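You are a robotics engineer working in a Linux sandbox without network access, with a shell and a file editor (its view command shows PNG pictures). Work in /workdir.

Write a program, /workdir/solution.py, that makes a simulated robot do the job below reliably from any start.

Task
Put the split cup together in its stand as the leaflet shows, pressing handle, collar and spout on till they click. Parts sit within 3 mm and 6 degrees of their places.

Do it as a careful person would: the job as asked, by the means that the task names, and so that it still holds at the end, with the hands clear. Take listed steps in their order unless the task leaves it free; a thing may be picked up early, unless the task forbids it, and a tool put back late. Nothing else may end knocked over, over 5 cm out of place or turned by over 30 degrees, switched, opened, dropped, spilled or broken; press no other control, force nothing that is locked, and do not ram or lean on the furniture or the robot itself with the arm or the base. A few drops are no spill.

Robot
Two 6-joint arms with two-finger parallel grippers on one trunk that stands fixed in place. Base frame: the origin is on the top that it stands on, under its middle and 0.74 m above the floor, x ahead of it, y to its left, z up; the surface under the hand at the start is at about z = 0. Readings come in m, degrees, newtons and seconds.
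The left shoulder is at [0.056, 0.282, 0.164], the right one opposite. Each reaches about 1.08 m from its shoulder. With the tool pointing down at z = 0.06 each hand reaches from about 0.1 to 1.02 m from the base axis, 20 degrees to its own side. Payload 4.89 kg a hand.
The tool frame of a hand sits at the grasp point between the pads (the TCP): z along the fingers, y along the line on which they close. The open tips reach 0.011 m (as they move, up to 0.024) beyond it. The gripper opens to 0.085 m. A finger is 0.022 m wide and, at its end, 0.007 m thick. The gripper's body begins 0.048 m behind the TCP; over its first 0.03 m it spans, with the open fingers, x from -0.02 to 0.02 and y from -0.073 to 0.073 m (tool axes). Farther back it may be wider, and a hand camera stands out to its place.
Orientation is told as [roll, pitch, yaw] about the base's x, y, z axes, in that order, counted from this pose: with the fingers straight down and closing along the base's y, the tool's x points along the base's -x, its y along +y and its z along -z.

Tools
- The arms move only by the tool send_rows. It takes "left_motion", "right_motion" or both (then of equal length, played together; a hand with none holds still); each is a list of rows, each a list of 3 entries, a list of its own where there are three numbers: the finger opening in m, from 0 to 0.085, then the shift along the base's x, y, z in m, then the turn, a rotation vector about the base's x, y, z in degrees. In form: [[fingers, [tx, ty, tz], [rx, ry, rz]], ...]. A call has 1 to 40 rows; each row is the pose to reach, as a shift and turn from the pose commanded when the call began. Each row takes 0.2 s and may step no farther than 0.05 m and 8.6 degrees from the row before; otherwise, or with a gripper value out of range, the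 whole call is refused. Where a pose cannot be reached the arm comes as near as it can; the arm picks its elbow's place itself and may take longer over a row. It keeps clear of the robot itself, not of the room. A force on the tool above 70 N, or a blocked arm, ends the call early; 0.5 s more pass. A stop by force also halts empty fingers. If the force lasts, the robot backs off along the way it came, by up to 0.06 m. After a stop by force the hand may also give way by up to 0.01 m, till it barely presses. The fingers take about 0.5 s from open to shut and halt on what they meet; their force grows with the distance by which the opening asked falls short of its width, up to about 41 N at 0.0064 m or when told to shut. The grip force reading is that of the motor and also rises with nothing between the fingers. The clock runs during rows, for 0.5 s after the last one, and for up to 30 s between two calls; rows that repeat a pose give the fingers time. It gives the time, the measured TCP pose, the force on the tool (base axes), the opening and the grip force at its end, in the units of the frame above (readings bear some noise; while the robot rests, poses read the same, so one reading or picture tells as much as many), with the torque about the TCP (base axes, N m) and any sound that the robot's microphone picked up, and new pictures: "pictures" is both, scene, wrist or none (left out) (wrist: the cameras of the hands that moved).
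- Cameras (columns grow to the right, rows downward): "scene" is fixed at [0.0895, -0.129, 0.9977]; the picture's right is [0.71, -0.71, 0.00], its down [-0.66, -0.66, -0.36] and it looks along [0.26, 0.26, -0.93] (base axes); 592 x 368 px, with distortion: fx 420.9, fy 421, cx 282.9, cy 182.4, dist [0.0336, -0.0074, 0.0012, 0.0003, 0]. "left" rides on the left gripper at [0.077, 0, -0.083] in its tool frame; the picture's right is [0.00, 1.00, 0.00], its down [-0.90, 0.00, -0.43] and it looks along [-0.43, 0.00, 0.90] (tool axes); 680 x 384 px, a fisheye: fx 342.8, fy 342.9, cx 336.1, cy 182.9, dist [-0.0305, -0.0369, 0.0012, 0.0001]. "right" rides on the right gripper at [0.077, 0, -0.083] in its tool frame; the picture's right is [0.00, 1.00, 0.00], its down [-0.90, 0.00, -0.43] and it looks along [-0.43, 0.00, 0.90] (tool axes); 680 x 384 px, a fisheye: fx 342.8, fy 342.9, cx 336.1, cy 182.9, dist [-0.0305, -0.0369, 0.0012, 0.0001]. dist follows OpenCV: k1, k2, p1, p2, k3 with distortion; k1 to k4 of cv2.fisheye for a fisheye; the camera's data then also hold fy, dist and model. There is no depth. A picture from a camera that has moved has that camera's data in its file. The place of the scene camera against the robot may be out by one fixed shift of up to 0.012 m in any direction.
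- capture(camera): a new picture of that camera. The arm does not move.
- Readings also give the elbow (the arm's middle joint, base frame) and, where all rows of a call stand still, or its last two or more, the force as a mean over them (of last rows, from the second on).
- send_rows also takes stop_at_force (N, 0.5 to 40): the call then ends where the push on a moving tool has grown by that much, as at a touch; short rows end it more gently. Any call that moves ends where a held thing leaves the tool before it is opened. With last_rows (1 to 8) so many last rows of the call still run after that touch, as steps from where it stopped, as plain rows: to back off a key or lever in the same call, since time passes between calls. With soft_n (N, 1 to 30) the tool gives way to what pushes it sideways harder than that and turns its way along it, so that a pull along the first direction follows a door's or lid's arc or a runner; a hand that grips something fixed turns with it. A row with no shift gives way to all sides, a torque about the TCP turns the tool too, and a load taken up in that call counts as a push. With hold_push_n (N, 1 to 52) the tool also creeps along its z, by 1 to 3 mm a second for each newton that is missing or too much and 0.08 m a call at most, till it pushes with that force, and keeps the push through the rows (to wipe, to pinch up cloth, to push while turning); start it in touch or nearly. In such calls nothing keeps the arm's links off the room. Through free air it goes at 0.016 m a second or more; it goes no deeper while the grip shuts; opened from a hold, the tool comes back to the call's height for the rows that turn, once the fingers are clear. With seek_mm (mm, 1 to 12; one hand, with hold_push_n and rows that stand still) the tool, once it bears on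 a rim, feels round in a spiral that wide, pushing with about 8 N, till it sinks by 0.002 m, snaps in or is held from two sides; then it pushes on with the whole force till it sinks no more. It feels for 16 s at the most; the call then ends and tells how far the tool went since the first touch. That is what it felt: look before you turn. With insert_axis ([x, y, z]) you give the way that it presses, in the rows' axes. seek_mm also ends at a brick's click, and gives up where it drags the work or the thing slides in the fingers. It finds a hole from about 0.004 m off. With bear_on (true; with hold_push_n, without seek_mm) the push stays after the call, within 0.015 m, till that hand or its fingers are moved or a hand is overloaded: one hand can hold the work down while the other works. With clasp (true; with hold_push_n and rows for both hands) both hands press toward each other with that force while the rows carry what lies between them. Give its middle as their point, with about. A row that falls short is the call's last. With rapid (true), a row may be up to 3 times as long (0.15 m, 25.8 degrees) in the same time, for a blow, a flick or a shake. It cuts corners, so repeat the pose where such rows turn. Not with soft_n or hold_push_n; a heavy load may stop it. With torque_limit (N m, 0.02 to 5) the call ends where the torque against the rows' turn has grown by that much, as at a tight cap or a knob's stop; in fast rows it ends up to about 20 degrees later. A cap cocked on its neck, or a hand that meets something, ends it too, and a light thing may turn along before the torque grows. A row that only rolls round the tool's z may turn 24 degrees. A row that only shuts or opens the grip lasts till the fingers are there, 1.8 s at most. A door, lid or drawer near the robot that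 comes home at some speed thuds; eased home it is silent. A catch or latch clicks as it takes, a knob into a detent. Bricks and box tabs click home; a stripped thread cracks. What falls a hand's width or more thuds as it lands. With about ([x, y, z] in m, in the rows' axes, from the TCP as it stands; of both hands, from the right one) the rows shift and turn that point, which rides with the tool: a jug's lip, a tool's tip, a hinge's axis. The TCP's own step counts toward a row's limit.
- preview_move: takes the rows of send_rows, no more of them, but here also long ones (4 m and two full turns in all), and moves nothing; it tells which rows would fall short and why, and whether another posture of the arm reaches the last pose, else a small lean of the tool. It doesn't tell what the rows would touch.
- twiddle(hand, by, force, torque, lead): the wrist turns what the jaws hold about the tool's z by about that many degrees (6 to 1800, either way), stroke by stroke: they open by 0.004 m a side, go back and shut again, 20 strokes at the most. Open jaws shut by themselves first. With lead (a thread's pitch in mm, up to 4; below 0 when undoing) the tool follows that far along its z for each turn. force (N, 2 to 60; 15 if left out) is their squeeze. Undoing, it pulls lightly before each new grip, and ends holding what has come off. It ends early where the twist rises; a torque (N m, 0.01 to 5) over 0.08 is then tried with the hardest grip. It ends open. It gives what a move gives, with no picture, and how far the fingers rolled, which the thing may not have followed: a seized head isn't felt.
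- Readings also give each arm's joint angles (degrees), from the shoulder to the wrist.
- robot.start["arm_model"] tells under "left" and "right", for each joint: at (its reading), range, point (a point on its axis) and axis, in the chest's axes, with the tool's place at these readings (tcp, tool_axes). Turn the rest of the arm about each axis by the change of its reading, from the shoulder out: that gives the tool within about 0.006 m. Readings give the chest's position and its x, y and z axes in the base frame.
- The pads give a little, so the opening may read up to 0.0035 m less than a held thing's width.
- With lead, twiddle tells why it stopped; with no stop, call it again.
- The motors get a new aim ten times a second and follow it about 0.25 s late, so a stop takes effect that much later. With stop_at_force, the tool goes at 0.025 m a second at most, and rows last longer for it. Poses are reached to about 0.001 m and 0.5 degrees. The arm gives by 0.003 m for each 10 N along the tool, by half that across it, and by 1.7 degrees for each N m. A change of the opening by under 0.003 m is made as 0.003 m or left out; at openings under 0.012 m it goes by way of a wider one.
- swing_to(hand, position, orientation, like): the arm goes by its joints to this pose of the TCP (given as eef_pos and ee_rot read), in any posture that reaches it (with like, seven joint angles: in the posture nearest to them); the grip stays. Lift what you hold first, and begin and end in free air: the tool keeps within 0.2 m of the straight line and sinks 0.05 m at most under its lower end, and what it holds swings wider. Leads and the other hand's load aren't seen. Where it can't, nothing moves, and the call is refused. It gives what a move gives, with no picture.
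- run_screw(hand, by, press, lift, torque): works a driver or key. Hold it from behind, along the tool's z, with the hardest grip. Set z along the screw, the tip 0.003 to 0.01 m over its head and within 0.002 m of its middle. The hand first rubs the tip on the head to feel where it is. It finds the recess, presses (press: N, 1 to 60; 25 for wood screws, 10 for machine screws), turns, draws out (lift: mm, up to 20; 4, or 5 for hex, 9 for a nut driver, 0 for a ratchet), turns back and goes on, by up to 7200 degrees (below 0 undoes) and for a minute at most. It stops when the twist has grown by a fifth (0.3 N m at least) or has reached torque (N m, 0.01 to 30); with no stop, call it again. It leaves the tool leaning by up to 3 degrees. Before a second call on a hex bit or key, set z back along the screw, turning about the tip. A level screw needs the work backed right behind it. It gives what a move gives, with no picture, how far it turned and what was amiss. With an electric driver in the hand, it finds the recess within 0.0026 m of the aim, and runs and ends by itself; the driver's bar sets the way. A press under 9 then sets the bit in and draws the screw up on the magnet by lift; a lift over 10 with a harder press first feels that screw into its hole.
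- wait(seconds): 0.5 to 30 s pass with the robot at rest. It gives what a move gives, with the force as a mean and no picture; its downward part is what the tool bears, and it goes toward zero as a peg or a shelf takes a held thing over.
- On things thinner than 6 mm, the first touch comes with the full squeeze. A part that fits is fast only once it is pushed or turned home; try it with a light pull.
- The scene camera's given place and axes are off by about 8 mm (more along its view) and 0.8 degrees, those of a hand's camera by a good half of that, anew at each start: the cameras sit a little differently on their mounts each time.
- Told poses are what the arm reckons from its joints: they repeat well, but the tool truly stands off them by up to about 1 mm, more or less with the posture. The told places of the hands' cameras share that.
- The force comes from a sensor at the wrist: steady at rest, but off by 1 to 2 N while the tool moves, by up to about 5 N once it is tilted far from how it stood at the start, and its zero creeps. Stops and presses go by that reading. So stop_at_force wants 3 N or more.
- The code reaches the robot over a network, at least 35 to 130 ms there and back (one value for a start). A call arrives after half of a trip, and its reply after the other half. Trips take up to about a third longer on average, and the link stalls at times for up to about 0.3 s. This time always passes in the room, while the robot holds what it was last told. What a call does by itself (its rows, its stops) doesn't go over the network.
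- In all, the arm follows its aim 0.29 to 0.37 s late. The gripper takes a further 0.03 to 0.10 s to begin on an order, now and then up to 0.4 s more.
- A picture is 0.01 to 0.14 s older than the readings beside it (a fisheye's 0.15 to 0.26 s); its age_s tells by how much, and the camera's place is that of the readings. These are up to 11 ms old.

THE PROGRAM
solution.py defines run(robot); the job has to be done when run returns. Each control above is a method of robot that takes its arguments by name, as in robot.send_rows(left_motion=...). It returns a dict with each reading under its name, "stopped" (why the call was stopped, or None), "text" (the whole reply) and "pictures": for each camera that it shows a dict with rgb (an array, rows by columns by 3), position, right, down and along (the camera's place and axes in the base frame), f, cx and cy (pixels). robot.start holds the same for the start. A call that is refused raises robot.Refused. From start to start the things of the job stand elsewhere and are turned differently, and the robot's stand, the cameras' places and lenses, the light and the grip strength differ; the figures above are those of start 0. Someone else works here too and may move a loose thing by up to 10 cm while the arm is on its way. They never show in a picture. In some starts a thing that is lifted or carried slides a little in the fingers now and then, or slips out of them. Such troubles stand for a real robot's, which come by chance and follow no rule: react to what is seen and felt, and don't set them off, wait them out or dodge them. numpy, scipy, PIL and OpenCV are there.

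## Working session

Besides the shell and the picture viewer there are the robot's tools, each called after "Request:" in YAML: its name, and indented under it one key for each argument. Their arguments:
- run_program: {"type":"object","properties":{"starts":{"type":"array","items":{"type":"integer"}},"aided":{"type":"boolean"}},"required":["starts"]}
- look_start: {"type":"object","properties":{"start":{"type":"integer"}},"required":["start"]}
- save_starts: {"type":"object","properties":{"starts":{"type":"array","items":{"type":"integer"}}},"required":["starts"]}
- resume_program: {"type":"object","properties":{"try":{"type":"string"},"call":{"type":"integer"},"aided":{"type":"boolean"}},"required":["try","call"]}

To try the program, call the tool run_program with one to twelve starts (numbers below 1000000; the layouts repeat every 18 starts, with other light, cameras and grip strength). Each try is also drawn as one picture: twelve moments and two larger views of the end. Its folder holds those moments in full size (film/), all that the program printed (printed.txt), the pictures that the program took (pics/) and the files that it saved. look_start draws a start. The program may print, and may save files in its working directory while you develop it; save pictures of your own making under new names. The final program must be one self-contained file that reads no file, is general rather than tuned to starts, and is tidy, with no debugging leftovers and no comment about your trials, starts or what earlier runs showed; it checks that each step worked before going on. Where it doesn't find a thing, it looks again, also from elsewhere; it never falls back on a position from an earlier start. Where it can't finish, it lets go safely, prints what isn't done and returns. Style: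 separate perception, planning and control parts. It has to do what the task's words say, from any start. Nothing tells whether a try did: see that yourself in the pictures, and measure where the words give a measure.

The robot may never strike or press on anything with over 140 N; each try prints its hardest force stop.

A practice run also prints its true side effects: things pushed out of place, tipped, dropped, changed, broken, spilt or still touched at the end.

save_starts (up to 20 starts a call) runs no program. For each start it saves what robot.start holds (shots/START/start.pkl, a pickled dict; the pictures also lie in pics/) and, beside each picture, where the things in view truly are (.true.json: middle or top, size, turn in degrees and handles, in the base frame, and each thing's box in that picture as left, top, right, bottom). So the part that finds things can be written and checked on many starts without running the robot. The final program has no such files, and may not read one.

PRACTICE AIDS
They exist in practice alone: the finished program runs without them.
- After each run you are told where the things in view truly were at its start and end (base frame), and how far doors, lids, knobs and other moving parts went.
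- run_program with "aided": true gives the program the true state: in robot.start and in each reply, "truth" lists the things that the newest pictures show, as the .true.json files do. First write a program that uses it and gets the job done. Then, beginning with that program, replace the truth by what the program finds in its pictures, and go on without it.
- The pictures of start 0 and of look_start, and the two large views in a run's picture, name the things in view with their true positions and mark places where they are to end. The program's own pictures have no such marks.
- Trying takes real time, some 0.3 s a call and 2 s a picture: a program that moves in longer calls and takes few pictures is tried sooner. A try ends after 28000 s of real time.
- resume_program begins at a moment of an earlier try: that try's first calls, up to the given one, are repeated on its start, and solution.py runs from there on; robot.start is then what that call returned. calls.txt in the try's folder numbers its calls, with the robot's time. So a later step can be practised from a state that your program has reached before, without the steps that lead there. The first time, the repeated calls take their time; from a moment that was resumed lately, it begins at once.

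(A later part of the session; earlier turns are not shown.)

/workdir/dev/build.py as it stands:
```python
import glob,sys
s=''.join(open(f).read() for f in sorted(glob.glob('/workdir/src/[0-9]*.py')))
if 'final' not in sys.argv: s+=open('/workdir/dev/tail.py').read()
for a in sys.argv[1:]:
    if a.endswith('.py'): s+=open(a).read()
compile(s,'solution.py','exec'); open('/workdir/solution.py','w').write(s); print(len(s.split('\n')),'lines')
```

```bash
cd /workdir && cat src/80_job.py
```

```text
# ======================================================================================
# The job
# ======================================================================================

NUDGES = [np.zeros(3)] + [reach * MM * radial(angle + 45 * ring) for ring, reach in enumerate((0.9, 1.6))
                          for angle in (90, 270, 0, 180)]
ATTEMPTS = 10


class Job:
    def __init__(self, robot):
        self.driver, self.scene = Driver(robot), Scene()
        self.cameras = {hand: Camera(robot.start["pictures"][hand], hand, self.driver.tool(hand)) for hand in HANDS}
        self.planner = Planner(self.driver, self.scene, self.cameras)
        self.to_do, self.unheard = list(LEAFLET), []
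        self.grasp = self.taken_from = None
        self.just_fell, self.vain_looks = False, 0

    # ---- getting about ----

    def park(self, *hands):
        """Takes those of the hands that are empty out of the way, as far as they can get there."""
        for hand in hands + hands[:-1]:
            if not self.scene.load(hand):
                with contextlib.suppress(Mishap):
                    self.driver.move(hand, self.planner.route(hand, self.planner.refuges[hand][0]) or [])

    def travel(self, hand, *postures):
        """Takes the arm to the first posture, with the other arm out of the way of all of them."""
        legs = None if any(joints is None for joints in postures) else self.planner.trip(hand, *postures)
        if legs is None:
            raise NoWay(f"there is no clear way for the {hand} arm")
        for mover, route in legs:
            self.driver.move(mover, route)

    def travel_to(self, hand, *tools):
        self.travel(hand, *map(self.driver.arms[hand].solve, tools))

    # ---- looking ----

    def look(self, *hands, balance=False):
        pictures = self.driver.pictures(hands)
        tools, gaps = ({hand: read(hand) for hand in HANDS} for read in (self.driver.tool, self.driver.gap))
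        for hand, rgb in zip(hands, pictures) if balance else ():
            self.cameras[hand].balance(rgb)
        return [View(self.cameras[hand], rgb, tools, gaps) for hand, rgb in zip(hands, pictures)]

    def open_wide(self, hand):
        if self.driver.opening[hand] < WIDE:
            self.driver.fingers(hand, WIDE)

    def look_from(self, hand, target, azimuth, slant, distance, **options):
        """A list with the picture from there, or an empty one if the hand can't get there."""
        try:
            self.travel(hand, self.planner.lookout(hand, target, azimuth, slant, distance))
        except Mishap:
            return []
        self.open_wide(hand)
        return self.look(hand, **options)

    def look_over(self, place):
        """Pictures of a place from above and from two sides, about at right angles."""
        views, azimuths = [], []
        for slant, distance in ((0, 0.36), (35, 0.3), (35, 0.3)):
            for hand, azimuth in self.planner.bearings(place):
                if all(50 < abs(wrap(azimuth - earlier)) < 130 for earlier in azimuths):
                    seen = self.look_from(hand, place, azimuth, slant, distance)
                    if seen:
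                        views, azimuths = views + seen, [azimuth] * (slant > 0)
                        break
        return views

    def watch(self, hand, tools, shape, pose):
        """Brings the hand's camera to where it sees a part that the other hand works on."""
        postures = self.planner.watching(hand, tools, self.driver.gap(OTHER[hand]), shape, pose)
        for joints in postures[3 * self.vain_looks:] + postures[:3 * self.vain_looks]:
            route = self.planner.route(hand, joints)
            if route is not None:
                self.driver.move(hand, route)
                return self.open_wide(hand)

    def survey(self):
        """Finds the stand, calibrates both cameras on it, and finds the parts."""
        sides = ((1, "left"), (-1, "right"))
        for x, y in ((0.31, 0.22), (0.36, 0.08), (0.45, 0.3), (0.22, 0.1)):
            views = [view for side, hand in sides
                     for view in self.look_from(hand, np.array([x, side * y, 0]), 0, 0, 0.42, balance=True)]
            found = [search("stand", [view], [], self.scene.inside) for view in views]
            stand = max(filter(None, found), key=lambda body: body.support, default=None)
            if stand is not None:
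                break
        else:
            raise Stuck("the stand is not to be seen")
        self.scene.anchor(stand)
        for side, hand in sides:
            for azimuth, slant, distance in ((90, 20, 0.3), (160, -5, 0.3), (45, 42, 0.27)):
                tries = (self.look_from(hand, stand.middle + side * 0.04 * Y, side * (swing - azimuth), slant, distance)
                         for swing in (0, -15, 15, -30, 30))
                views += next(filter(None, tries), [])
            self.park(hand)
        calibrate(views, stand, self.scene.inside)
        self.scene.anchor(stand)
        for kind in KIT:
            self.scene.find(kind, views)

    def locate(self, step):
        """The loose part for this step. If one is missing, looks where it last was, then over the board and round it."""
        scene, spot = self.scene, self.scene.last_seen * [1, 1, 0]
        grid = carry(scene.stand.pose, [(x, y, 0) for y in (0, -0.2, 0.12) for x in (-0.22, 0.22, 0, -0.4, 0.4)])
        places = [spot, *sorted(grid, key=lambda place: np.linalg.norm(place - spot))]
        hints = [raised(self.seats(step)[0], height) for height in np.arange(0, step.entry + MM, 7 * MM)]
        while step.kind in scene.missing():
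            if not places:
                raise Stuck(f"no {step.kind} is to be seen")
            self.park(*HANDS)
            scene.find(step.kind, self.look_over(places.pop(0)), mislaid=True, hints=hints)
        return [part for part in scene.loose if part.kind == step.kind][-1]

    # ---- taking hold ----

    def seats(self, step):
        return [self.scene.mate(step.mate).pose @ seat for seat in step.seats]

    def held_pose(self):
        return self.driver.tool(self.scene.held.hand) @ self.scene.held.pose

    def close_on(self, part, hand, grasp):
        """Goes in from the standoff and grips the part."""
        driver, tool = self.driver, part.pose @ grasp.pose
        driver.move(hand, [backed_off(tool, 40 * MM), backed_off(tool, 28 * MM)], 10 * MM)
        met = driver.feel(hand, (tool - driver.aim[hand])[:3, 3], 8)
        if not met or apart(driver.tool(hand), tool)[0] < 2.5 * MM:
            driver.grip(hand)
            if driver.holds(hand) and -4.5 * MM < driver.gap(hand) - grasp.width < 3 * MM:
                return
            driver.fingers(hand, grasp.opening)
        driver.back_off(hand)
        raise Mishap(f"the fingers did not get hold of the {part.kind}")

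    def reach_for(self, part, ways):
        """Takes a hand to the standoff of the first of these grasps that it can get to. A tried grasp is less liked."""
        for hand, grasp in ways:
            self.planner.spurned[hand, grasp] += 0.5
            self.driver.opening[hand] = grasp.opening
            with contextlib.suppress(NoWay):
                self.travel_to(hand, backed_off(part.pose @ grasp.pose), part.pose @ grasp.pose)
                return hand, grasp
        raise NoWay(f"there is no way to take the {part.kind}")

    def pick(self, step, part):
        """Grips the part and lifts it."""
        driver, scene = self.driver, self.scene
        try:
            hand, grasp = self.reach_for(part, self.planner.ways_to_pick(part, step, self.seats(step)))
            if not scene.track(part, *self.look(hand)):
                raise Mishap(f"the {part.kind} is not seen where it was")
            self.close_on(part, hand, grasp)
        finally:
            scene.forget(part, part.middle)
        self.planner.spurned.clear()
        scene.held, self.grasp, self.taken_from = Body(part.kind, inverse(grasp.pose), hand), grasp, part.pose
        driver.clicked = False
        if driver.feel(hand, LIFT * Z, 35):
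            self.let_go()
            raise Mishap(f"the {part.kind} does not come free")

    def gauge_held(self, mate=None, afresh=False):
        """Measures how the part lies in the fingers. If that is far from what was planned for, the plan is void."""
        scene, views = self.scene, self.look(*HANDS)
        held, before = scene.held, scene.held.pose
        if not self.driver.holds(held.hand):
            raise Mishap("the part slipped out of the fingers")
        if not (scene.gauge_held(views, mate, afresh) or not afresh and scene.gauge_held(views, mate, True)):
            held.pose, self.vain_looks = before, (self.vain_looks + 1) % 3
            if not self.vain_looks:
                self.set_down()
            raise Mishap(f"the {held.kind} can't be made out in the hand")
        self.grasp, self.vain_looks = replace(self.grasp, pose=inverse(held.pose)), 0
        if apart(before, held.pose)[1] > 10:
            raise Mishap(f"the {held.kind} has turned in the fingers")

    def hand_over(self, step):
        """Passes the held part to the other hand, which takes it by where it can be fitted."""
        driver, scene = self.driver, self.scene
        giver, taker, kind = scene.held.hand, OTHER[scene.held.hand], scene.held.kind
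        for plan in itertools.islice(self.planner.handovers(giver, self.grasp, step, self.seats(step), scene.bodies()), 4):
            with contextlib.suppress(NoWay):
                self.travel_to(giver, plan.pose @ self.grasp.pose)
                self.reach_for(Body(kind, self.held_pose()), [(taker, plan.grasp)])
                break
        else:
            self.set_down(elsewhere=True)
            raise Mishap(f"there is no way to pass the {kind} to the other hand")
        self.gauge_held(afresh=True)
        part = Body(kind, self.held_pose())
        scene.track(part, *self.look(taker))
        self.close_on(part, taker, plan.grasp)
        scene.held = Body(kind, inverse(plan.grasp.pose), taker)
        driver.fingers(giver, self.grasp.opening)
        self.grasp = plan.grasp
        driver.back_off(giver)
        self.park(giver)

    def let_go(self):
        """Opens the fingers and draws back."""
        held = self.scene.held
        self.scene.forget(held, carry(self.held_pose(), held.shape.middle))
        self.driver.fingers(held.hand, self.grasp.opening)
        self.driver.back_off(held.hand)

    def set_down(self, elsewhere=False):
        """Sets the held part down where it was taken from or on a free spot."""
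        held, bodies = self.scene.held, self.scene.bodies()
        spots = [spot for pose in (self.taken_from, self.held_pose()) for spot in self.planner.free_spots(held.kind, pose)]
        for pose in [*spots, self.taken_from] if elsewhere else [self.taken_from, *spots]:
            if self.planner.can_grasp(held.hand, self.grasp, pose, bodies):
                with contextlib.suppress(NoWay):
                    self.travel_to(held.hand, raised(pose @ self.grasp.pose, LIFT), pose @ self.grasp.pose)
                    break
        self.driver.feel(held.hand, -self.driver.tool(held.hand)[2, 3] * Z, 4)
        self.scene.fallen.add(held.kind)
        self.let_go()

    # ---- fitting ----

    def line_up(self, step, seat, nudge, afresh):
        """Brings the held part in line with its seat, just over what takes it. Returns the seat as now seen."""
        driver, held = self.driver, self.scene.held
        for _ in range(4):
            self.gauge_held(self.scene.mate(step.mate), afresh)
            pose, afresh = self.held_pose(), False
            seat = nearest_seat(step, self.seats(step), pose)
            distance, angle = apart(raised(seat, step.entry + HOVER), pose)
            if distance < 1.5 * MM and angle < 1:
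                break
            approach = [raised(seat, step.entry + HOVER + rise) @ inverse(held.pose) for rise in (3 * MM, 0)]
            driver.move(held.hand, approach, 5 * MM)
        ready = raised(seat @ pose_of(nudge), step.entry + 3 * MM) @ inverse(held.pose)
        driver.trim(held.hand, ready, carry(inverse(ready), raised(seat, step.entry)[:3, 3]))
        return seat

    def lower(self, step, seat):
        """Feels the held part down, and round about where it catches. Returns whether it got in."""
        driver, hand = self.driver, self.scene.held.hand

        def height():
            return off_seat(step, seat, self.held_pose())[0]

        if not driver.feel(hand, -min(10 * MM, height() - step.let_go) * Z, 6, 1.5 * MM):
            driver.feel(hand, -(height() - step.let_go + 2 * MM * (not step.let_go)) * Z, 6, 3 * MM)
        sinking = not step.let_go
        while sinking and height() > step.deep_enough:
            sinking = driver.seek(hand) > 1.5 * MM
        return height() <= step.deep_enough and driver.holds(hand)

    def insert(self, step, seat):
        """Puts the held part into its seat, trying round about if it catches on the way in."""
        driver, held, hover = self.driver, self.scene.held, step.entry + HOVER
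        over, inside = (raised(seat, height) @ inverse(held.pose) for height in (hover + 9 * MM, step.let_go))
        self.travel_to(held.hand, over, inside)
        self.watch(OTHER[held.hand], [over, inside, backed_off(over)], held.shape, raised(seat, hover))
        for k, nudge in enumerate(NUDGES):
            seat = self.line_up(step, seat, nudge, afresh=k == 0)
            if self.lower(step, seat):
                return
            height = off_seat(step, seat, self.held_pose())[0]
            driver.move(held.hand, [raised(driver.aim[held.hand], hover - height)], 5 * MM)
        raise Mishap(f"the {held.kind} does not go in")

    def press(self, part, forces):
        """Pushes the part down with the fingertips, harder each time, till it clicks. Returns whether it is felt home."""
        driver, choice = self.driver, self.planner.choose_press(part)
        if choice is None:
            return False
        hand, press = choice
        tool, home, driver.opening[hand] = part.pose @ press.pose, part.seat @ press.pose, press.opening
        self.travel_to(hand, backed_off(tool, 30 * MM), tool)
        driver.move(hand, [backed_off(tool, 15 * MM)], 10 * MM)
        met = driver.feel(hand, (home - driver.aim[hand])[:3, 3] - 3 * MM * Z, 5, 2 * MM)
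        for force in forces:
            if met and not driver.clicked:
                driver.push(hand, force)
        height = (driver.tool(hand) - home)[2, 3]
        driver.back_off(hand)
        return met and height < 2 * MM

    def seen_home(self, step, part):
        """Looks, if need be from more sides, whether a part that was let go sits in its seat."""
        scene = self.scene
        found = scene.gauge_placed(part, self.look(*HANDS)) or scene.gauge_placed(part, self.look_over(part.middle))
        home = found is not None and is_in(step, [part.seat], found.pose, 2.5 * MM)
        part.pose = found.pose if home else part.pose
        return home

    def settle(self, step, part):
        """Sees to it that a part that lies in or over its seat goes right home: by ear, by sight or else by touch."""
        for _ in range(2):
            if step.clicks and not self.driver.clicked:
                self.press(part, (20, 35, 50))
        if not self.seen_home(step, part):
            if not (step.clicks and self.driver.clicked or self.press(part, (10,))):
                raise Mishap(f"the {step.kind} does not go home")
            part.pose = part.seat
        if step.clicks and not self.driver.clicked:
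            self.unheard.append(step.kind)

    def bring_in(self, step):
        """Brings the held part into its seat, by way of the other hand if need be, and lets go. Returns its pose."""
        scene = self.scene
        for _ in range(2):
            seats = self.planner.seats_for(scene.held.hand, self.grasp, step, self.seats(step), self.held_pose())
            for seat in itertools.islice(seats, 3):
                with contextlib.suppress(NoWay):
                    self.insert(step, seat)
                    pose = self.held_pose()
                    self.let_go()
                    return pose
            self.hand_over(step)
        raise Mishap(f"there is no way to bring the {step.kind} to its place")

    def fit_part(self, step):
        """Carries the step on from where it stands."""
        scene = self.scene
        if scene.held is None:
            part, just_fell, self.just_fell = self.locate(step), self.just_fell, False
            if is_in(step, self.seats(step), part.pose, step.deep_enough if just_fell else 2.5 * MM):
                scene.forget(part, part.middle)
            else:
                self.pick(step, part)
        pose = self.bring_in(step) if scene.held else part.pose
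        seat = self.seats(step)[0]
        part = Body(step.kind, raised(seat, max(0, off_seat(step, seat, pose)[0])))
        part.seat = seat
        scene.fitted.append(part)
        try:
            self.settle(step, part)
        except Mishap:
            scene.forget(part, part.middle)
            raise

    def take_stock(self):
        """After a mishap: notes a part that has fallen, and takes the empty hands out of the way."""
        held = self.scene.held
        self.driver.rest()
        if held and not self.driver.holds(held.hand):
            self.scene.forget(held, carry(self.held_pose(), held.shape.middle))
            self.scene.fallen.add(held.kind)
            self.just_fell = True
            self.driver.fingers(held.hand, self.grasp.opening)
        self.park(*HANDS)

    def work(self):
        self.survey()
        while self.to_do:
            for _ in range(ATTEMPTS):
                try:
                    self.fit_part(self.to_do[0])
                    break
                except Mishap as mishap:
                    print(f"Trying again, as {mishap}.")
                    self.take_stock()
            else:
                raise Stuck(f"the {self.to_do[0].kind} could not be fitted")
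            self.to_do.pop(0)

    def finish(self):
        """Lets go safely and takes the hands clear."""
        with contextlib.suppress(Mishap):
            self.take_stock()
            if self.scene.held:
                self.set_down()
        self.park(*HANDS)


def run(robot):
    job = Job(robot)
    try:
        job.work()
    except (Mishap, Stuck) as trouble:
        print(f"Stopped, as {trouble}.")
    job.finish()
    if job.unheard:
        print("In place, but not heard to click: " + ", ".join(job.unheard))
    print("Not fitted: " + ", ".join(step.kind for step in job.to_do) if job.to_do else "The cup is put together.")
```

```bash
cd /workdir && python3 dev/build.py dev/drop.py && cat dev/tail.py
```

```text
2192 lines


# ---------------- development logging (not part of the final program) ----------------
import warnings; warnings.simplefilter('ignore', UserWarning)
import pickle as _pk, time as _tm, traceback as _tb
np.set_printoptions(precision=2, suppress=True, linewidth=170)
_LOG = []
_REC = []
def _say(*a):
    _LOG.append(' '.join(str(x) for x in a))
def _fmt(p):
    return f"[{p[0,3]*1e3:.1f} {p[1,3]*1e3:.1f} {p[2,3]*1e3:.1f}] rpy {np.round(Rotation.from_matrix(p[:3,:3]).as_euler('xyz',degrees=True),1)}"
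_TRUE = {'cup': 'split cup', 'handle': 'cup handle', 'collar': 'cup collar', 'spout': 'cup spout', 'lid': 'dust lid', 'stand': 'cup stand'}
class _Spy:
    def __init__(s, r):
        s.r = r; s.n = 0; s.truth = []
    def __getattr__(s, k):
        v = getattr(s.r, k)
        if k in ('start', 'Refused'): return v
        def call(**kw):
            out = v(**kw); s.n += 1
            if out.get('truth'): s.truth = out['truth']
            if k == 'send_rows':
                h = 'left' if 'left_motion' in kw else 'right'; rows = kw[h + '_motion']
                known = ('time_s', 'left', 'right', 'chest', 'stopped')
                extra = [l for l in out['text'].split('\n') if l and not l.startswith(('time_s', 'left_', 'right_', 'chest', 'left joints', 'right joints'))]
                _say(f"  #{s.n} t={out['time_s']} {h[0]} n={len(rows)} g={rows[-1][0]*1e3:.0f} d={np.round(np.array(rows[-1][1])*1e3,1)} r={np.linalg.norm(rows[-1][2]):.0f}",
                     {a: b for a, b in kw.items() if 'motion' not in a} or '', '->', np.round(np.array(out[h + '_eef_pos']) * 1e3, 1), 'F', out[h + '_ft_force'],
                     f"gap {out[h+'_finger_gap']*1e3:.1f}/{out[h+'_grasp_force']}", ' | '.join(extra).replace('the force on the tool changed by as much as was asked', 'TOUCH').split('; the commanded')[0] + ''.join(' HEARD' + l[5:] for l in extra[1:] if l.startswith('heard')))
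            elif k == 'wait':
                extra = [l for l in out['text'].split('\n') if l and not l.startswith(('time_s', 'left_', 'right_', 'chest', 'left joints', 'right joints'))]
                if extra: _say(f'  #{s.n} wait', extra)
            return out
        return call
def _terr(kind, pose):
    c = [t for t in _SPY.truth if t['name'] == _TRUE.get(kind, kind)]
    if not c or kind == 'stand': return ''
    m = carry(pose, SHAPES[kind].middle); t = min(c, key=lambda t: np.linalg.norm(t['centre'] - m))
    return 'vs truth %s tilt %s' % (np.round((m - t['centre']) / MM, 1), t['tilt'])
def _wrap(cls, name, after=None, before=None):
    f = getattr(cls, name)
    def g(self, *a, **k):
        if before: before(self, *a, **k)
        t0 = _tm.process_time(); r = f(self, *a, **k)
        if after: after(self, r, _tm.process_time() - t0, *a, **k)
        return r
    setattr(cls, name, g)
def _state(b): return (b.kind, b.pose.copy(), b.hand)
_vinit = View.__init__
def _vi(self, camera, rgb, tools, gaps):
    _vinit(self, camera, rgb, tools, gaps); self.n = len([r for r in _REC if r[0] == 'view'])
    _REC.append(('view', dict(n=self.n, call=_SPY.n, hand=camera.hand, jpg=cv2.imencode('.png', np.asarray(rgb, np.uint8))[1], tools=tools, gaps=gaps, truth=_SPY.truth)))
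View.__init__ = _vi
def _snap(name):
    def before(sc, *a, **k):
        def enc(x):
            if isinstance(x, View): return ('V', x.n)
            if isinstance(x, Body): return ('B', _state(x), [v.n for v in x.views])
            if isinstance(x, (list, tuple)): return [enc(y) for y in x]
            return x if isinstance(x, (str, float, int, np.ndarray, type(None))) else None
        _REC.append((name, dict(args=enc(a), stand=sc.stand and _state(sc.stand), loose=[_state(b) for b in sc.loose], fitted=[_state(b) for b in sc.fitted],
                                held=sc.held and _state(sc.held), mounts={h: c.pose.copy() for h, c in _JOB.cameras.items()}, gains={h: c.gain for h, c in _JOB.cameras.items()})))
    return before
def _b(b, pose=None): return f"{b.kind} {_fmt(b.pose)} sup {b.support:.2f} ev {b.evidence} {_terr(b.kind, b.pose if pose is None else pose)}"
_wrap(Scene, 'find', lambda s, r, t, kind, v, **k: _say(f'FIND v{[x.n for x in v]} {t:.1f}s', kind, [_b(b) for b in s.loose if not b.__dict__.get('said') and not b.__dict__.update(said=1)]), _snap('find'))
_wrap(Scene, 'track', lambda s, r, t, p, v: _say(f'TRACK v{v.n}', r, _b(p)), _snap('track'))
_wrap(Scene, 'gauge_held', lambda s, r, t, v, *a: _say(f'HELD v{[x.n for x in v]}', r, _b(s.held, v[0].tools[s.held.hand] @ s.held.pose), 'at', _fmt(v[0].tools[s.held.hand] @ s.held.pose), 'mate', a and a[0] and _fmt(a[0].pose) + ' %.2f' % a[0].support, f'{t:.1f}s'), _snap('gauge_held'))
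_wrap(Scene, 'gauge_placed', lambda s, r, t, p, v, *a: _say(f'PLACED v{[x.n for x in v]}', r is not None, r and _b(r)), _snap('gauge_placed'))
_wrap(Scene, 'anchor', lambda s, r, t, st: _say('STAND', _b(st), {h: pose_twist(inverse(c.prior) @ c.pose) / np.repeat([DEG, MM], 3) for h, c in _JOB.cameras.items() if c.prior is not None}))
_wrap(Job, 'reach_for', lambda s, r, t, p, *a: _say(f'PLAN {p.kind} {t:.1f}s', r and (r[0], 'grasp', _fmt(r[1].pose), 'w', round(r[1].width*1e3,1), 'lean %.0f' % lean_of(p.pose @ r[1].pose))), lambda s, p, *a: _snap('plan')(s.scene, p))
_wrap(Job, 'insert', None, lambda s, step, seat: _say('SEAT', _fmt(seat) + ' lean %.0f' % lean_of(seat @ s.grasp.pose)))
_wrap(Job, 'lower', lambda s, r, t, step, seat: _say('LOWER', step.kind, r, 'height %.1f' % ((s.held_pose() - seat)[2, 3] * 1e3)))
_wrap(Job, 'press', lambda s, r, t, p, f: _say('PRESS', p.kind, f, r))
_wrap(Job, 'hand_over', None, lambda s, *a: _say('HANDOVER'))
_wrap(Planner, 'watching', lambda s, r, t, *a: _say(f'WATCH {t:.1f}s', len(r), r[:1]))
_wrap(Planner, 'route', lambda s, r, t, *a: (r is None and t > 0.1 or t > 2.5) and _say(f'ROUTE {t:.1f}s', r is not None, a, 'from', s.driver.joints(a[0])))
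_jinit = Job.__init__
def _ji(self, robot):
    global _JOB
    _JOB = self; _jinit(self, robot)
Job.__init__ = _ji
_minit = Mishap.__init__
Mishap.__init__ = lambda self, *a: (_minit(self, *a), _say('MISHAP', *a))[0]
_run = run
def run(robot):
    global _SPY
    _SPY = _Spy(robot)
    _REC.append(('start', {k: v for k, v in robot.start.items()}))
    try:
        _run(_SPY)
    except Exception:
        _say(_tb.format_exc()); print(_tb.format_exc()[-700:])
    finally:
        open('log.txt', 'w').write('\n'.join(_LOG) + '\n'); _pk.dump(_REC, open('rec.pkl', 'wb'))
```

Request:
run_program:
  starts: [55,56,57]
  aided: true

```text
start 55: the program ran to its end; ended at 929 s after 425 calls; force stops 0; side effects: none; picture: runs/020_start55/film.png
truly, at the start (base frame, m): split cup middle [0.223, 0.222, 0.049], turned -158.0 degrees; long divider middle [0.284, -0.14, 0.047], turned -90.0 degrees; medium divider middle [0.374, -0.14, 0.047], turned -90.0 degrees; medium divider middle [0.464, -0.14, 0.047], turned -90.0 degrees; short divider middle [0.329, -0.27, 0.047], turned -90.0 degrees; short divider middle [0.419, -0.27, 0.047], turned -90.0 degrees; dust lid middle [0.483, 0.06, 0.026], turned -90.0 degrees; cup handle middle [0.22, 0.344, 0.018], turned -79.0 degrees; cup collar middle [0.405, 0.262, 0.017], turned -29.0 degrees; cup spout middle [0.448, 0.37, 0.076], turned -90.0 degrees; split cup leaflet middle [0.652, 0.06, 0.133], turned -90.0 degrees
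truly, at the end (base frame, m): split cup middle [0.343, 0.059, 0.063], turned -90.0 degrees; dust lid middle [0.344, 0.059, 0.12], turned -90.0 degrees; cup handle middle [0.342, -0.017, 0.065], turned -92.0 degrees; cup collar middle [0.343, 0.059, 0.103], turned -29.0 degrees; cup spout middle [0.344, 0.125, 0.094], turned -92.0 degrees; cup stand middle [0.343, 0.06, 0.026], turned -90.0 degrees; split cup board middle [0.373, 0.06, 0.033], turned -90.0 degrees; split cup leaflet middle [0.652, 0.06, 0.133], turned -90.0 degrees
drops [('medium divider', 'lift'), ('collar', 'mid'), ('spout', 'mid')] True
Trying again, as the part was dropped on purpose.
Trying again, as the part was dropped on purpose.
Trying again, as the part was dropped on purpose.
The cup is put together.

start 56: the program ran to its end; ended at 932 s after 443 calls; force stops 0; side effects: none; picture: runs/020_start56/film.png
truly, at the start (base frame, m): split cup middle [0.177, 0.181, 0.046], turned -38.0 degrees; long divider middle [0.284, -0.19, 0.047], turned -90.0 degrees; medium divider middle [0.374, -0.19, 0.047], turned -90.0 degrees; medium divider middle [0.464, -0.19, 0.047], turned -90.0 degrees; short divider middle [0.329, -0.32, 0.047], turned -90.0 degrees; short divider middle [0.419, -0.32, 0.047], turned -90.0 degrees; dust lid middle [0.483, 0.01, 0.026], turned -90.0 degrees; cup handle middle [0.234, 0.351, 0.018], turned 23.0 degrees; cup collar middle [0.406, 0.157, 0.017], turned -86.0 degrees; cup spout middle [0.448, 0.32, 0.076], turned -90.0 degrees; split cup leaflet middle [0.651, -0.003, 0.133], turned -90.0 degrees; split cup board middle [0.373, 0.01, 0.033], turned -90.0 degrees; cup stand middle [0.343, 0.01, 0.026], turned -90.0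 degrees
truly, at the end (base frame, m): split cup middle [0.343, 0.009, 0.063], turned -90.0 degrees; dust lid middle [0.343, 0.009, 0.12], turned -87.0 degrees; cup handle middle [0.343, -0.067, 0.065], turned -90.0 degrees; cup collar middle [0.343, 0.009, 0.103], turned -85.0 degrees; cup spout middle [0.344, 0.075, 0.094], turned -90.0 degrees; cup stand middle [0.343, 0.01, 0.026], turned -90.0 degrees; split cup board middle [0.373, 0.01, 0.033], turned -90.0 degrees; split cup leaflet middle [0.651, -0.003, 0.133], turned -90.0 degrees
drops [('short divider', 'mid'), ('spout', 'lift'), ('lid', 'mid')] True
Trying again, as the part was dropped on purpose.
Trying again, as the handle is not seen where it was.
Trying again, as the part was dropped on purpose.
Trying again, as the part was dropped on purpose.
The cup is put together.

start 57: the program ran to its end; ended at 949 s after 430 calls; force stops 0; side effects: none; picture: runs/020_start57/film.png
truly, at the start (base frame, m): split cup middle [0.183, 0.215, 0.046], turned 29.0 degrees; long divider middle [0.284, -0.19, 0.047], turned -90.0 degrees; medium divider middle [0.374, -0.19, 0.047], turned -90.0 degrees; medium divider middle [0.464, -0.19, 0.047], turned -90.0 degrees; short divider middle [0.329, -0.32, 0.047], turned -90.0 degrees; short divider middle [0.419, -0.32, 0.047], turned -90.0 degrees; dust lid middle [0.483, 0.01, 0.026], turned -90.0 degrees; cup handle middle [0.306, 0.395, 0.018], turned 77.0 degrees; cup collar middle [0.427, 0.214, 0.017], turned 50.0 degrees; cup spout middle [0.448, 0.32, 0.076], turned -90.0 degrees; split cup leaflet middle [0.652, 0.042, 0.133], turned -90.0 degrees; split cup board middle [0.373, 0.01, 0.033], turned -90.0 degrees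; cup stand middle [0.343, 0.01, 0.026], turned -90.0 degrees
truly, at the end (base frame, m): split cup middle [0.343, 0.009, 0.063], turned -89.0 degrees; dust lid middle [0.343, 0.009, 0.12], turned -90.0 degrees; cup handle middle [0.344, -0.067, 0.065], turned -89.0 degrees; cup collar middle [0.343, 0.009, 0.103], turned 54.0 degrees; cup spout middle [0.342, 0.075, 0.094], turned -90.0 degrees; split cup leaflet middle [0.652, 0.042, 0.133], turned -90.0 degrees; cup stand middle [0.343, 0.01, 0.026], turned -90.0 degrees; split cup board middle [0.373, 0.01, 0.033], turned -90.0 degrees
drops [('cup', 'lift'), ('medium divider', 'mid'), ('collar', 'hover')] True
Trying again, as the part was dropped on purpose.
Trying again, as the part was dropped on purpose.
Trying again, as the part slipped out of the fingers.
Trying again, as the part was dropped on purpose.
The cup is put together.
```

```bash
cd /workdir && for s in 55 56 57; do echo "== $s"; grep -E "DROP|MISHAP|LOWER.*False|HANDOVER|Traceback|TRACK.*False|HELD.*False|PLACED.*False|FIND.*ev|left the tool|HEARD|heard: [^s]|blocked|above" runs/020_start$s/log.txt | cut -c1-220 | tail -n +7; done
```

```text
== 55
FIND v[0, 1, 2, 3, 4, 5, 6, 7] 1.1s medium divider ['medium divider [373.6 -140.7 9.3] rpy [ 2.2 -0.2 90. ] sup 0.93 ev 952 vs truth [ 1.  -0.8 -0.3] tilt 2']
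FIND v[0, 1, 2, 3, 4, 5, 6, 7] 0.7s medium divider ['medium divider [464.0 -140.9 9.3] rpy [ 2.   0.1 90. ] sup 0.89 ev 870 vs truth [ 1.3 -0.8 -0.2] tilt 2']
FIND v[0, 1, 2, 3, 4, 5, 6, 7] 1.0s short divider ['short divider [418.9 -271.9 9.5] rpy [ 1.9  0.9 89.9] sup 0.85 ev 597 vs truth [ 1.1 -1.3 -0. ] tilt 2']
FIND v[0, 1, 2, 3, 4, 5, 6, 7] 0.4s short divider ['short divider [328.3 -271.9 9.7] rpy [ 2.2  1.1 89.9] sup 0.85 ev 346 vs truth [ 0.7 -1.2  0.1] tilt 2']
DROP medium divider lift [463.4 -140.6 53.3] rpy [ 2.2 -0.1 90. ]
MISHAP the part was dropped on purpose
FIND v[23, 24, 25] 9.2s medium divider ['medium divider [468.8 -141.1 83.9] rpy [175.1  -0.  -90.1] sup 0.96 ev 353 vs truth [-0.4 -0.1 -0.5] tilt 5']
HANDOVER
DROP collar mid [396.3 190.6 131.4] rpy [0.  0.4 0.2]
MISHAP the part was dropped on purpose
FIND v[65, 66, 67] 16.6s collar ['collar [397.1 197.6 9.5] rpy [-0.2 -0.1 -1.4] sup 0.85 ev 693 vs truth [0.1 0.6 0.5] tilt 0']
DROP spout mid [420.7 241.9 129.9] rpy [  0.5   0.7 -90. ]
  #330 t=714.2 l n=3 g=15 d=[0. 0. 0.] r=0  -> [435.  239.  213.5] F [-0.4, 0.6, 0.4] gap 14.8/0.0 heard: thud
MISHAP the part was dropped on purpose
FIND v[76, 77, 78] 14.8s spout ['spout [421.9 242.4 13.3] rpy [  0.7 -62.2 -92.1] sup 0.90 ev 611 vs truth [-0.2  0.6  1.1] tilt 62']
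HANDOVER
== 56
FIND v[0, 1, 2, 3, 4, 5, 6, 7] 1.4s medium divider ['medium divider [373.5 -191.0 9.7] rpy [ 2.2 -0.  90.1] sup 0.94 ev 892 vs truth [ 0.9 -1.   0.1] tilt 2']
FIND v[0, 1, 2, 3, 4, 5, 6, 7] 0.7s medium divider ['medium divider [463.8 -191.2 9.6] rpy [ 2.1  0.2 90.1] sup 0.90 ev 891 vs truth [ 1.2 -1.1  0.1] tilt 2']
FIND v[0, 1, 2, 3, 4, 5, 6, 7] 1.0s short divider ['short divider [418.6 -321.9 9.9] rpy [ 2.   0.6 89.8] sup 0.85 ev 545 vs truth [ 0.9 -1.5  0.4] tilt 2']
FIND v[0, 1, 2, 3, 4, 5, 6, 7] 0.7s short divider ['short divider [328.2 -320.7 10.5] rpy [ 2.1  0.4 89.9] sup 0.80 ev 365 vs truth [ 0.6 -0.5  1. ] tilt 2']
LOWER cup False height 6.2
DROP short divider mid [380.4 -215.0 150.3] rpy [ 1.3  0.5 89.4]
  #163 t=325.9 r n=3 g=15 d=[0. 0. 0.] r=0  -> [ 382.3 -214.3  233.5] F [-0.5, -1.0, 0.0] gap 14.8/0.0 heard: thud
MISHAP the part was dropped on purpose
FIND v[41, 42, 43] 8.8s short divider ['short divider [381.8 -256.1 37.1] rpy [-18.8 -89.2 108.2] sup 0.96 ev 368 vs truth [ 0.4 -1.6  0.6] tilt 90']
HANDOVER
TRACK v61 False handle [213.5 349.0 18.3] rpy [89.  -0.6 23. ] sup 0.95 ev 396 vs truth [-25.2  93.3   0.6] tilt 90
MISHAP the handle is not seen where it was
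MISHAP there is no clear way for the left arm
MISHAP there is no clear way for the left arm
MISHAP there is no clear way for the left arm
MISHAP there is no clear way for the left arm
MISHAP there is no clear way for the left arm
MISHAP there is no clear way for the left arm
MISHAP there is no clear way for the left arm
MISHAP there is no clear way for the left arm
FIND v[62, 63, 64] 17.1s handle ['handle [238.8 252.9 18.4] rpy [89.5 -0.3 30.7] sup 0.91 ev 354 vs truth [-0.4  0.1  0.6] tilt 90']
  #329 t=692.9 l n=10 g=72 d=[-0.   0.1 50. ] r=0  -> [343.8  10.  145.3] F [0.4, -0.3, 0.7] gap 72.0/0.1 stopped in row 5 (left hand): the held thing left the tool
DROP spout lift [448.2 310.8 86.6] rpy [ -0.1   0.4 -90.1]
MISHAP the part was dropped on purpose
FIND v[80, 81, 82] 16.0s spout ['spout [448.6 311.4 42.2] rpy [  0.2  -0.  -90.2] sup 0.91 ev 432 vs truth [0.6 0.9 1. ] tilt 0']
DROP lid mid [442.9 6.7 131.8] rpy [-0.2 -0.  -0.1]
  #400 t=845.0 l n=3 g=36 d=[0. 0. 0.] r=0  -> [442.9   6.9 174. ] F [0.8, 0.0, 0.4] gap 35.6/0.1 heard: thud
MISHAP the part was dropped on purpose
FIND v[91, 92, 93] 2.3s lid ['lid [442.3 8.0 17.7] rpy [ 0.3 -1.4  0.4] sup 0.91 ev 346 vs truth [-0.1 -0.1  0.5] tilt 1']
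== 57
FIND v[0, 1, 2, 3, 4, 5, 6, 7] 1.7s medium divider ['medium divider [373.4 -190.6 8.9] rpy [ 2.3 -0.3 90.1] sup 0.91 ev 872 vs truth [ 0.9 -0.8 -0.7] tilt 2']
FIND v[0, 1, 2, 3, 4, 5, 6, 7] 0.9s medium divider ['medium divider [463.9 -191.0 8.8] rpy [ 2.   0.1 90.1] sup 0.89 ev 860 vs truth [ 1.2 -0.9 -0.8] tilt 2']
FIND v[0, 1, 2, 3, 4, 5, 6, 7] 1.2s short divider ['short divider [328.0 -320.7 9.4] rpy [ 2.4 -0.8 89.8] sup 0.85 ev 398 vs truth [ 0.6 -1.3 -0.1] tilt 2']
FIND v[0, 1, 2, 3, 4, 5, 6, 7] 1.1s short divider ['short divider [418.8 -322.2 8.8] rpy [ 2.1  0.6 89.8] sup 0.73 ev 448 vs truth [ 1.2 -1.8 -0.7] tilt 2']
DROP cup lift [188.7 216.2 51.1] rpy [-4.4 -8.2 29.1]
MISHAP the part was dropped on purpose
MISHAP there is no clear way for the left arm
MISHAP there is no clear way for the left arm
MISHAP there is no clear way for the left arm
MISHAP there is no clear way for the left arm
MISHAP there is no clear way for the left arm
FIND v[9, 10, 11] 38.0s cup ['cup [174.4 190.2 6.1] rpy [-5.6 -5.  48.2] sup 0.81 ev 841 vs truth [-0.8  0.2  0.7] tilt 7']
DROP medium divider mid [438.7 -119.0 130.5] rpy [ 1.3  0.4 89.9]
  #117 t=283.2 r n=3 g=15 d=[0. 0. 0.] r=0  -> [ 440.6 -118.5  213.8] F [0.8, 0.6, 1.1] gap 14.8/0.0 heard: thud
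MISHAP the part was dropped on purpose
FIND v[27, 28, 29] 10.9s medium divider ['medium divider [518.7 -117.4 10.2] rpy [ 89.    0.4 -89.9] sup 0.90 ev 428 vs truth [ 0.2 -0.5 -0.2] tilt 90']
HANDOVER
  #139 t=343.7 r n=18 g=0 d=[-154.7  139.8  189.6] r=73  -> [327.2   3.7 257.4] F [0.5, 2.3, -0.2] gap 0.0/26.1 heard: thud | stopped in row 17 (right hand): the held thing left the tool
MISHAP the part slipped out of the fingers
FIND v[31, 32, 33] 12.4s medium divider ['medium divider [353.5 181.7 11.9] rpy [-90.8  -0.3  69.8] sup 0.97 ev 344 vs truth [0.3 0.6 0.4] tilt 90']
HANDOVER
DROP collar hover [342.9 10.1 106.3] rpy [-0.1 -0.   0.9]
MISHAP the part was dropped on purpose
FIND v[81, 82, 83] 26.2s collar ['collar [342.6 10.4 95.5] rpy [  0.    0.1 157. ] sup 0.65 ev 571 vs truth [-0.4  0.4 -0.5] tilt 0']
  #360 t=821.8 l n=10 g=72 d=[ 0.1  0.  50. ] r=0  -> [342.6  10.8 142.4] F [-0.2, -0.1, -0.4] gap 72.2/0.0 stopped in row 4 (left hand): the held thing left the tool
```

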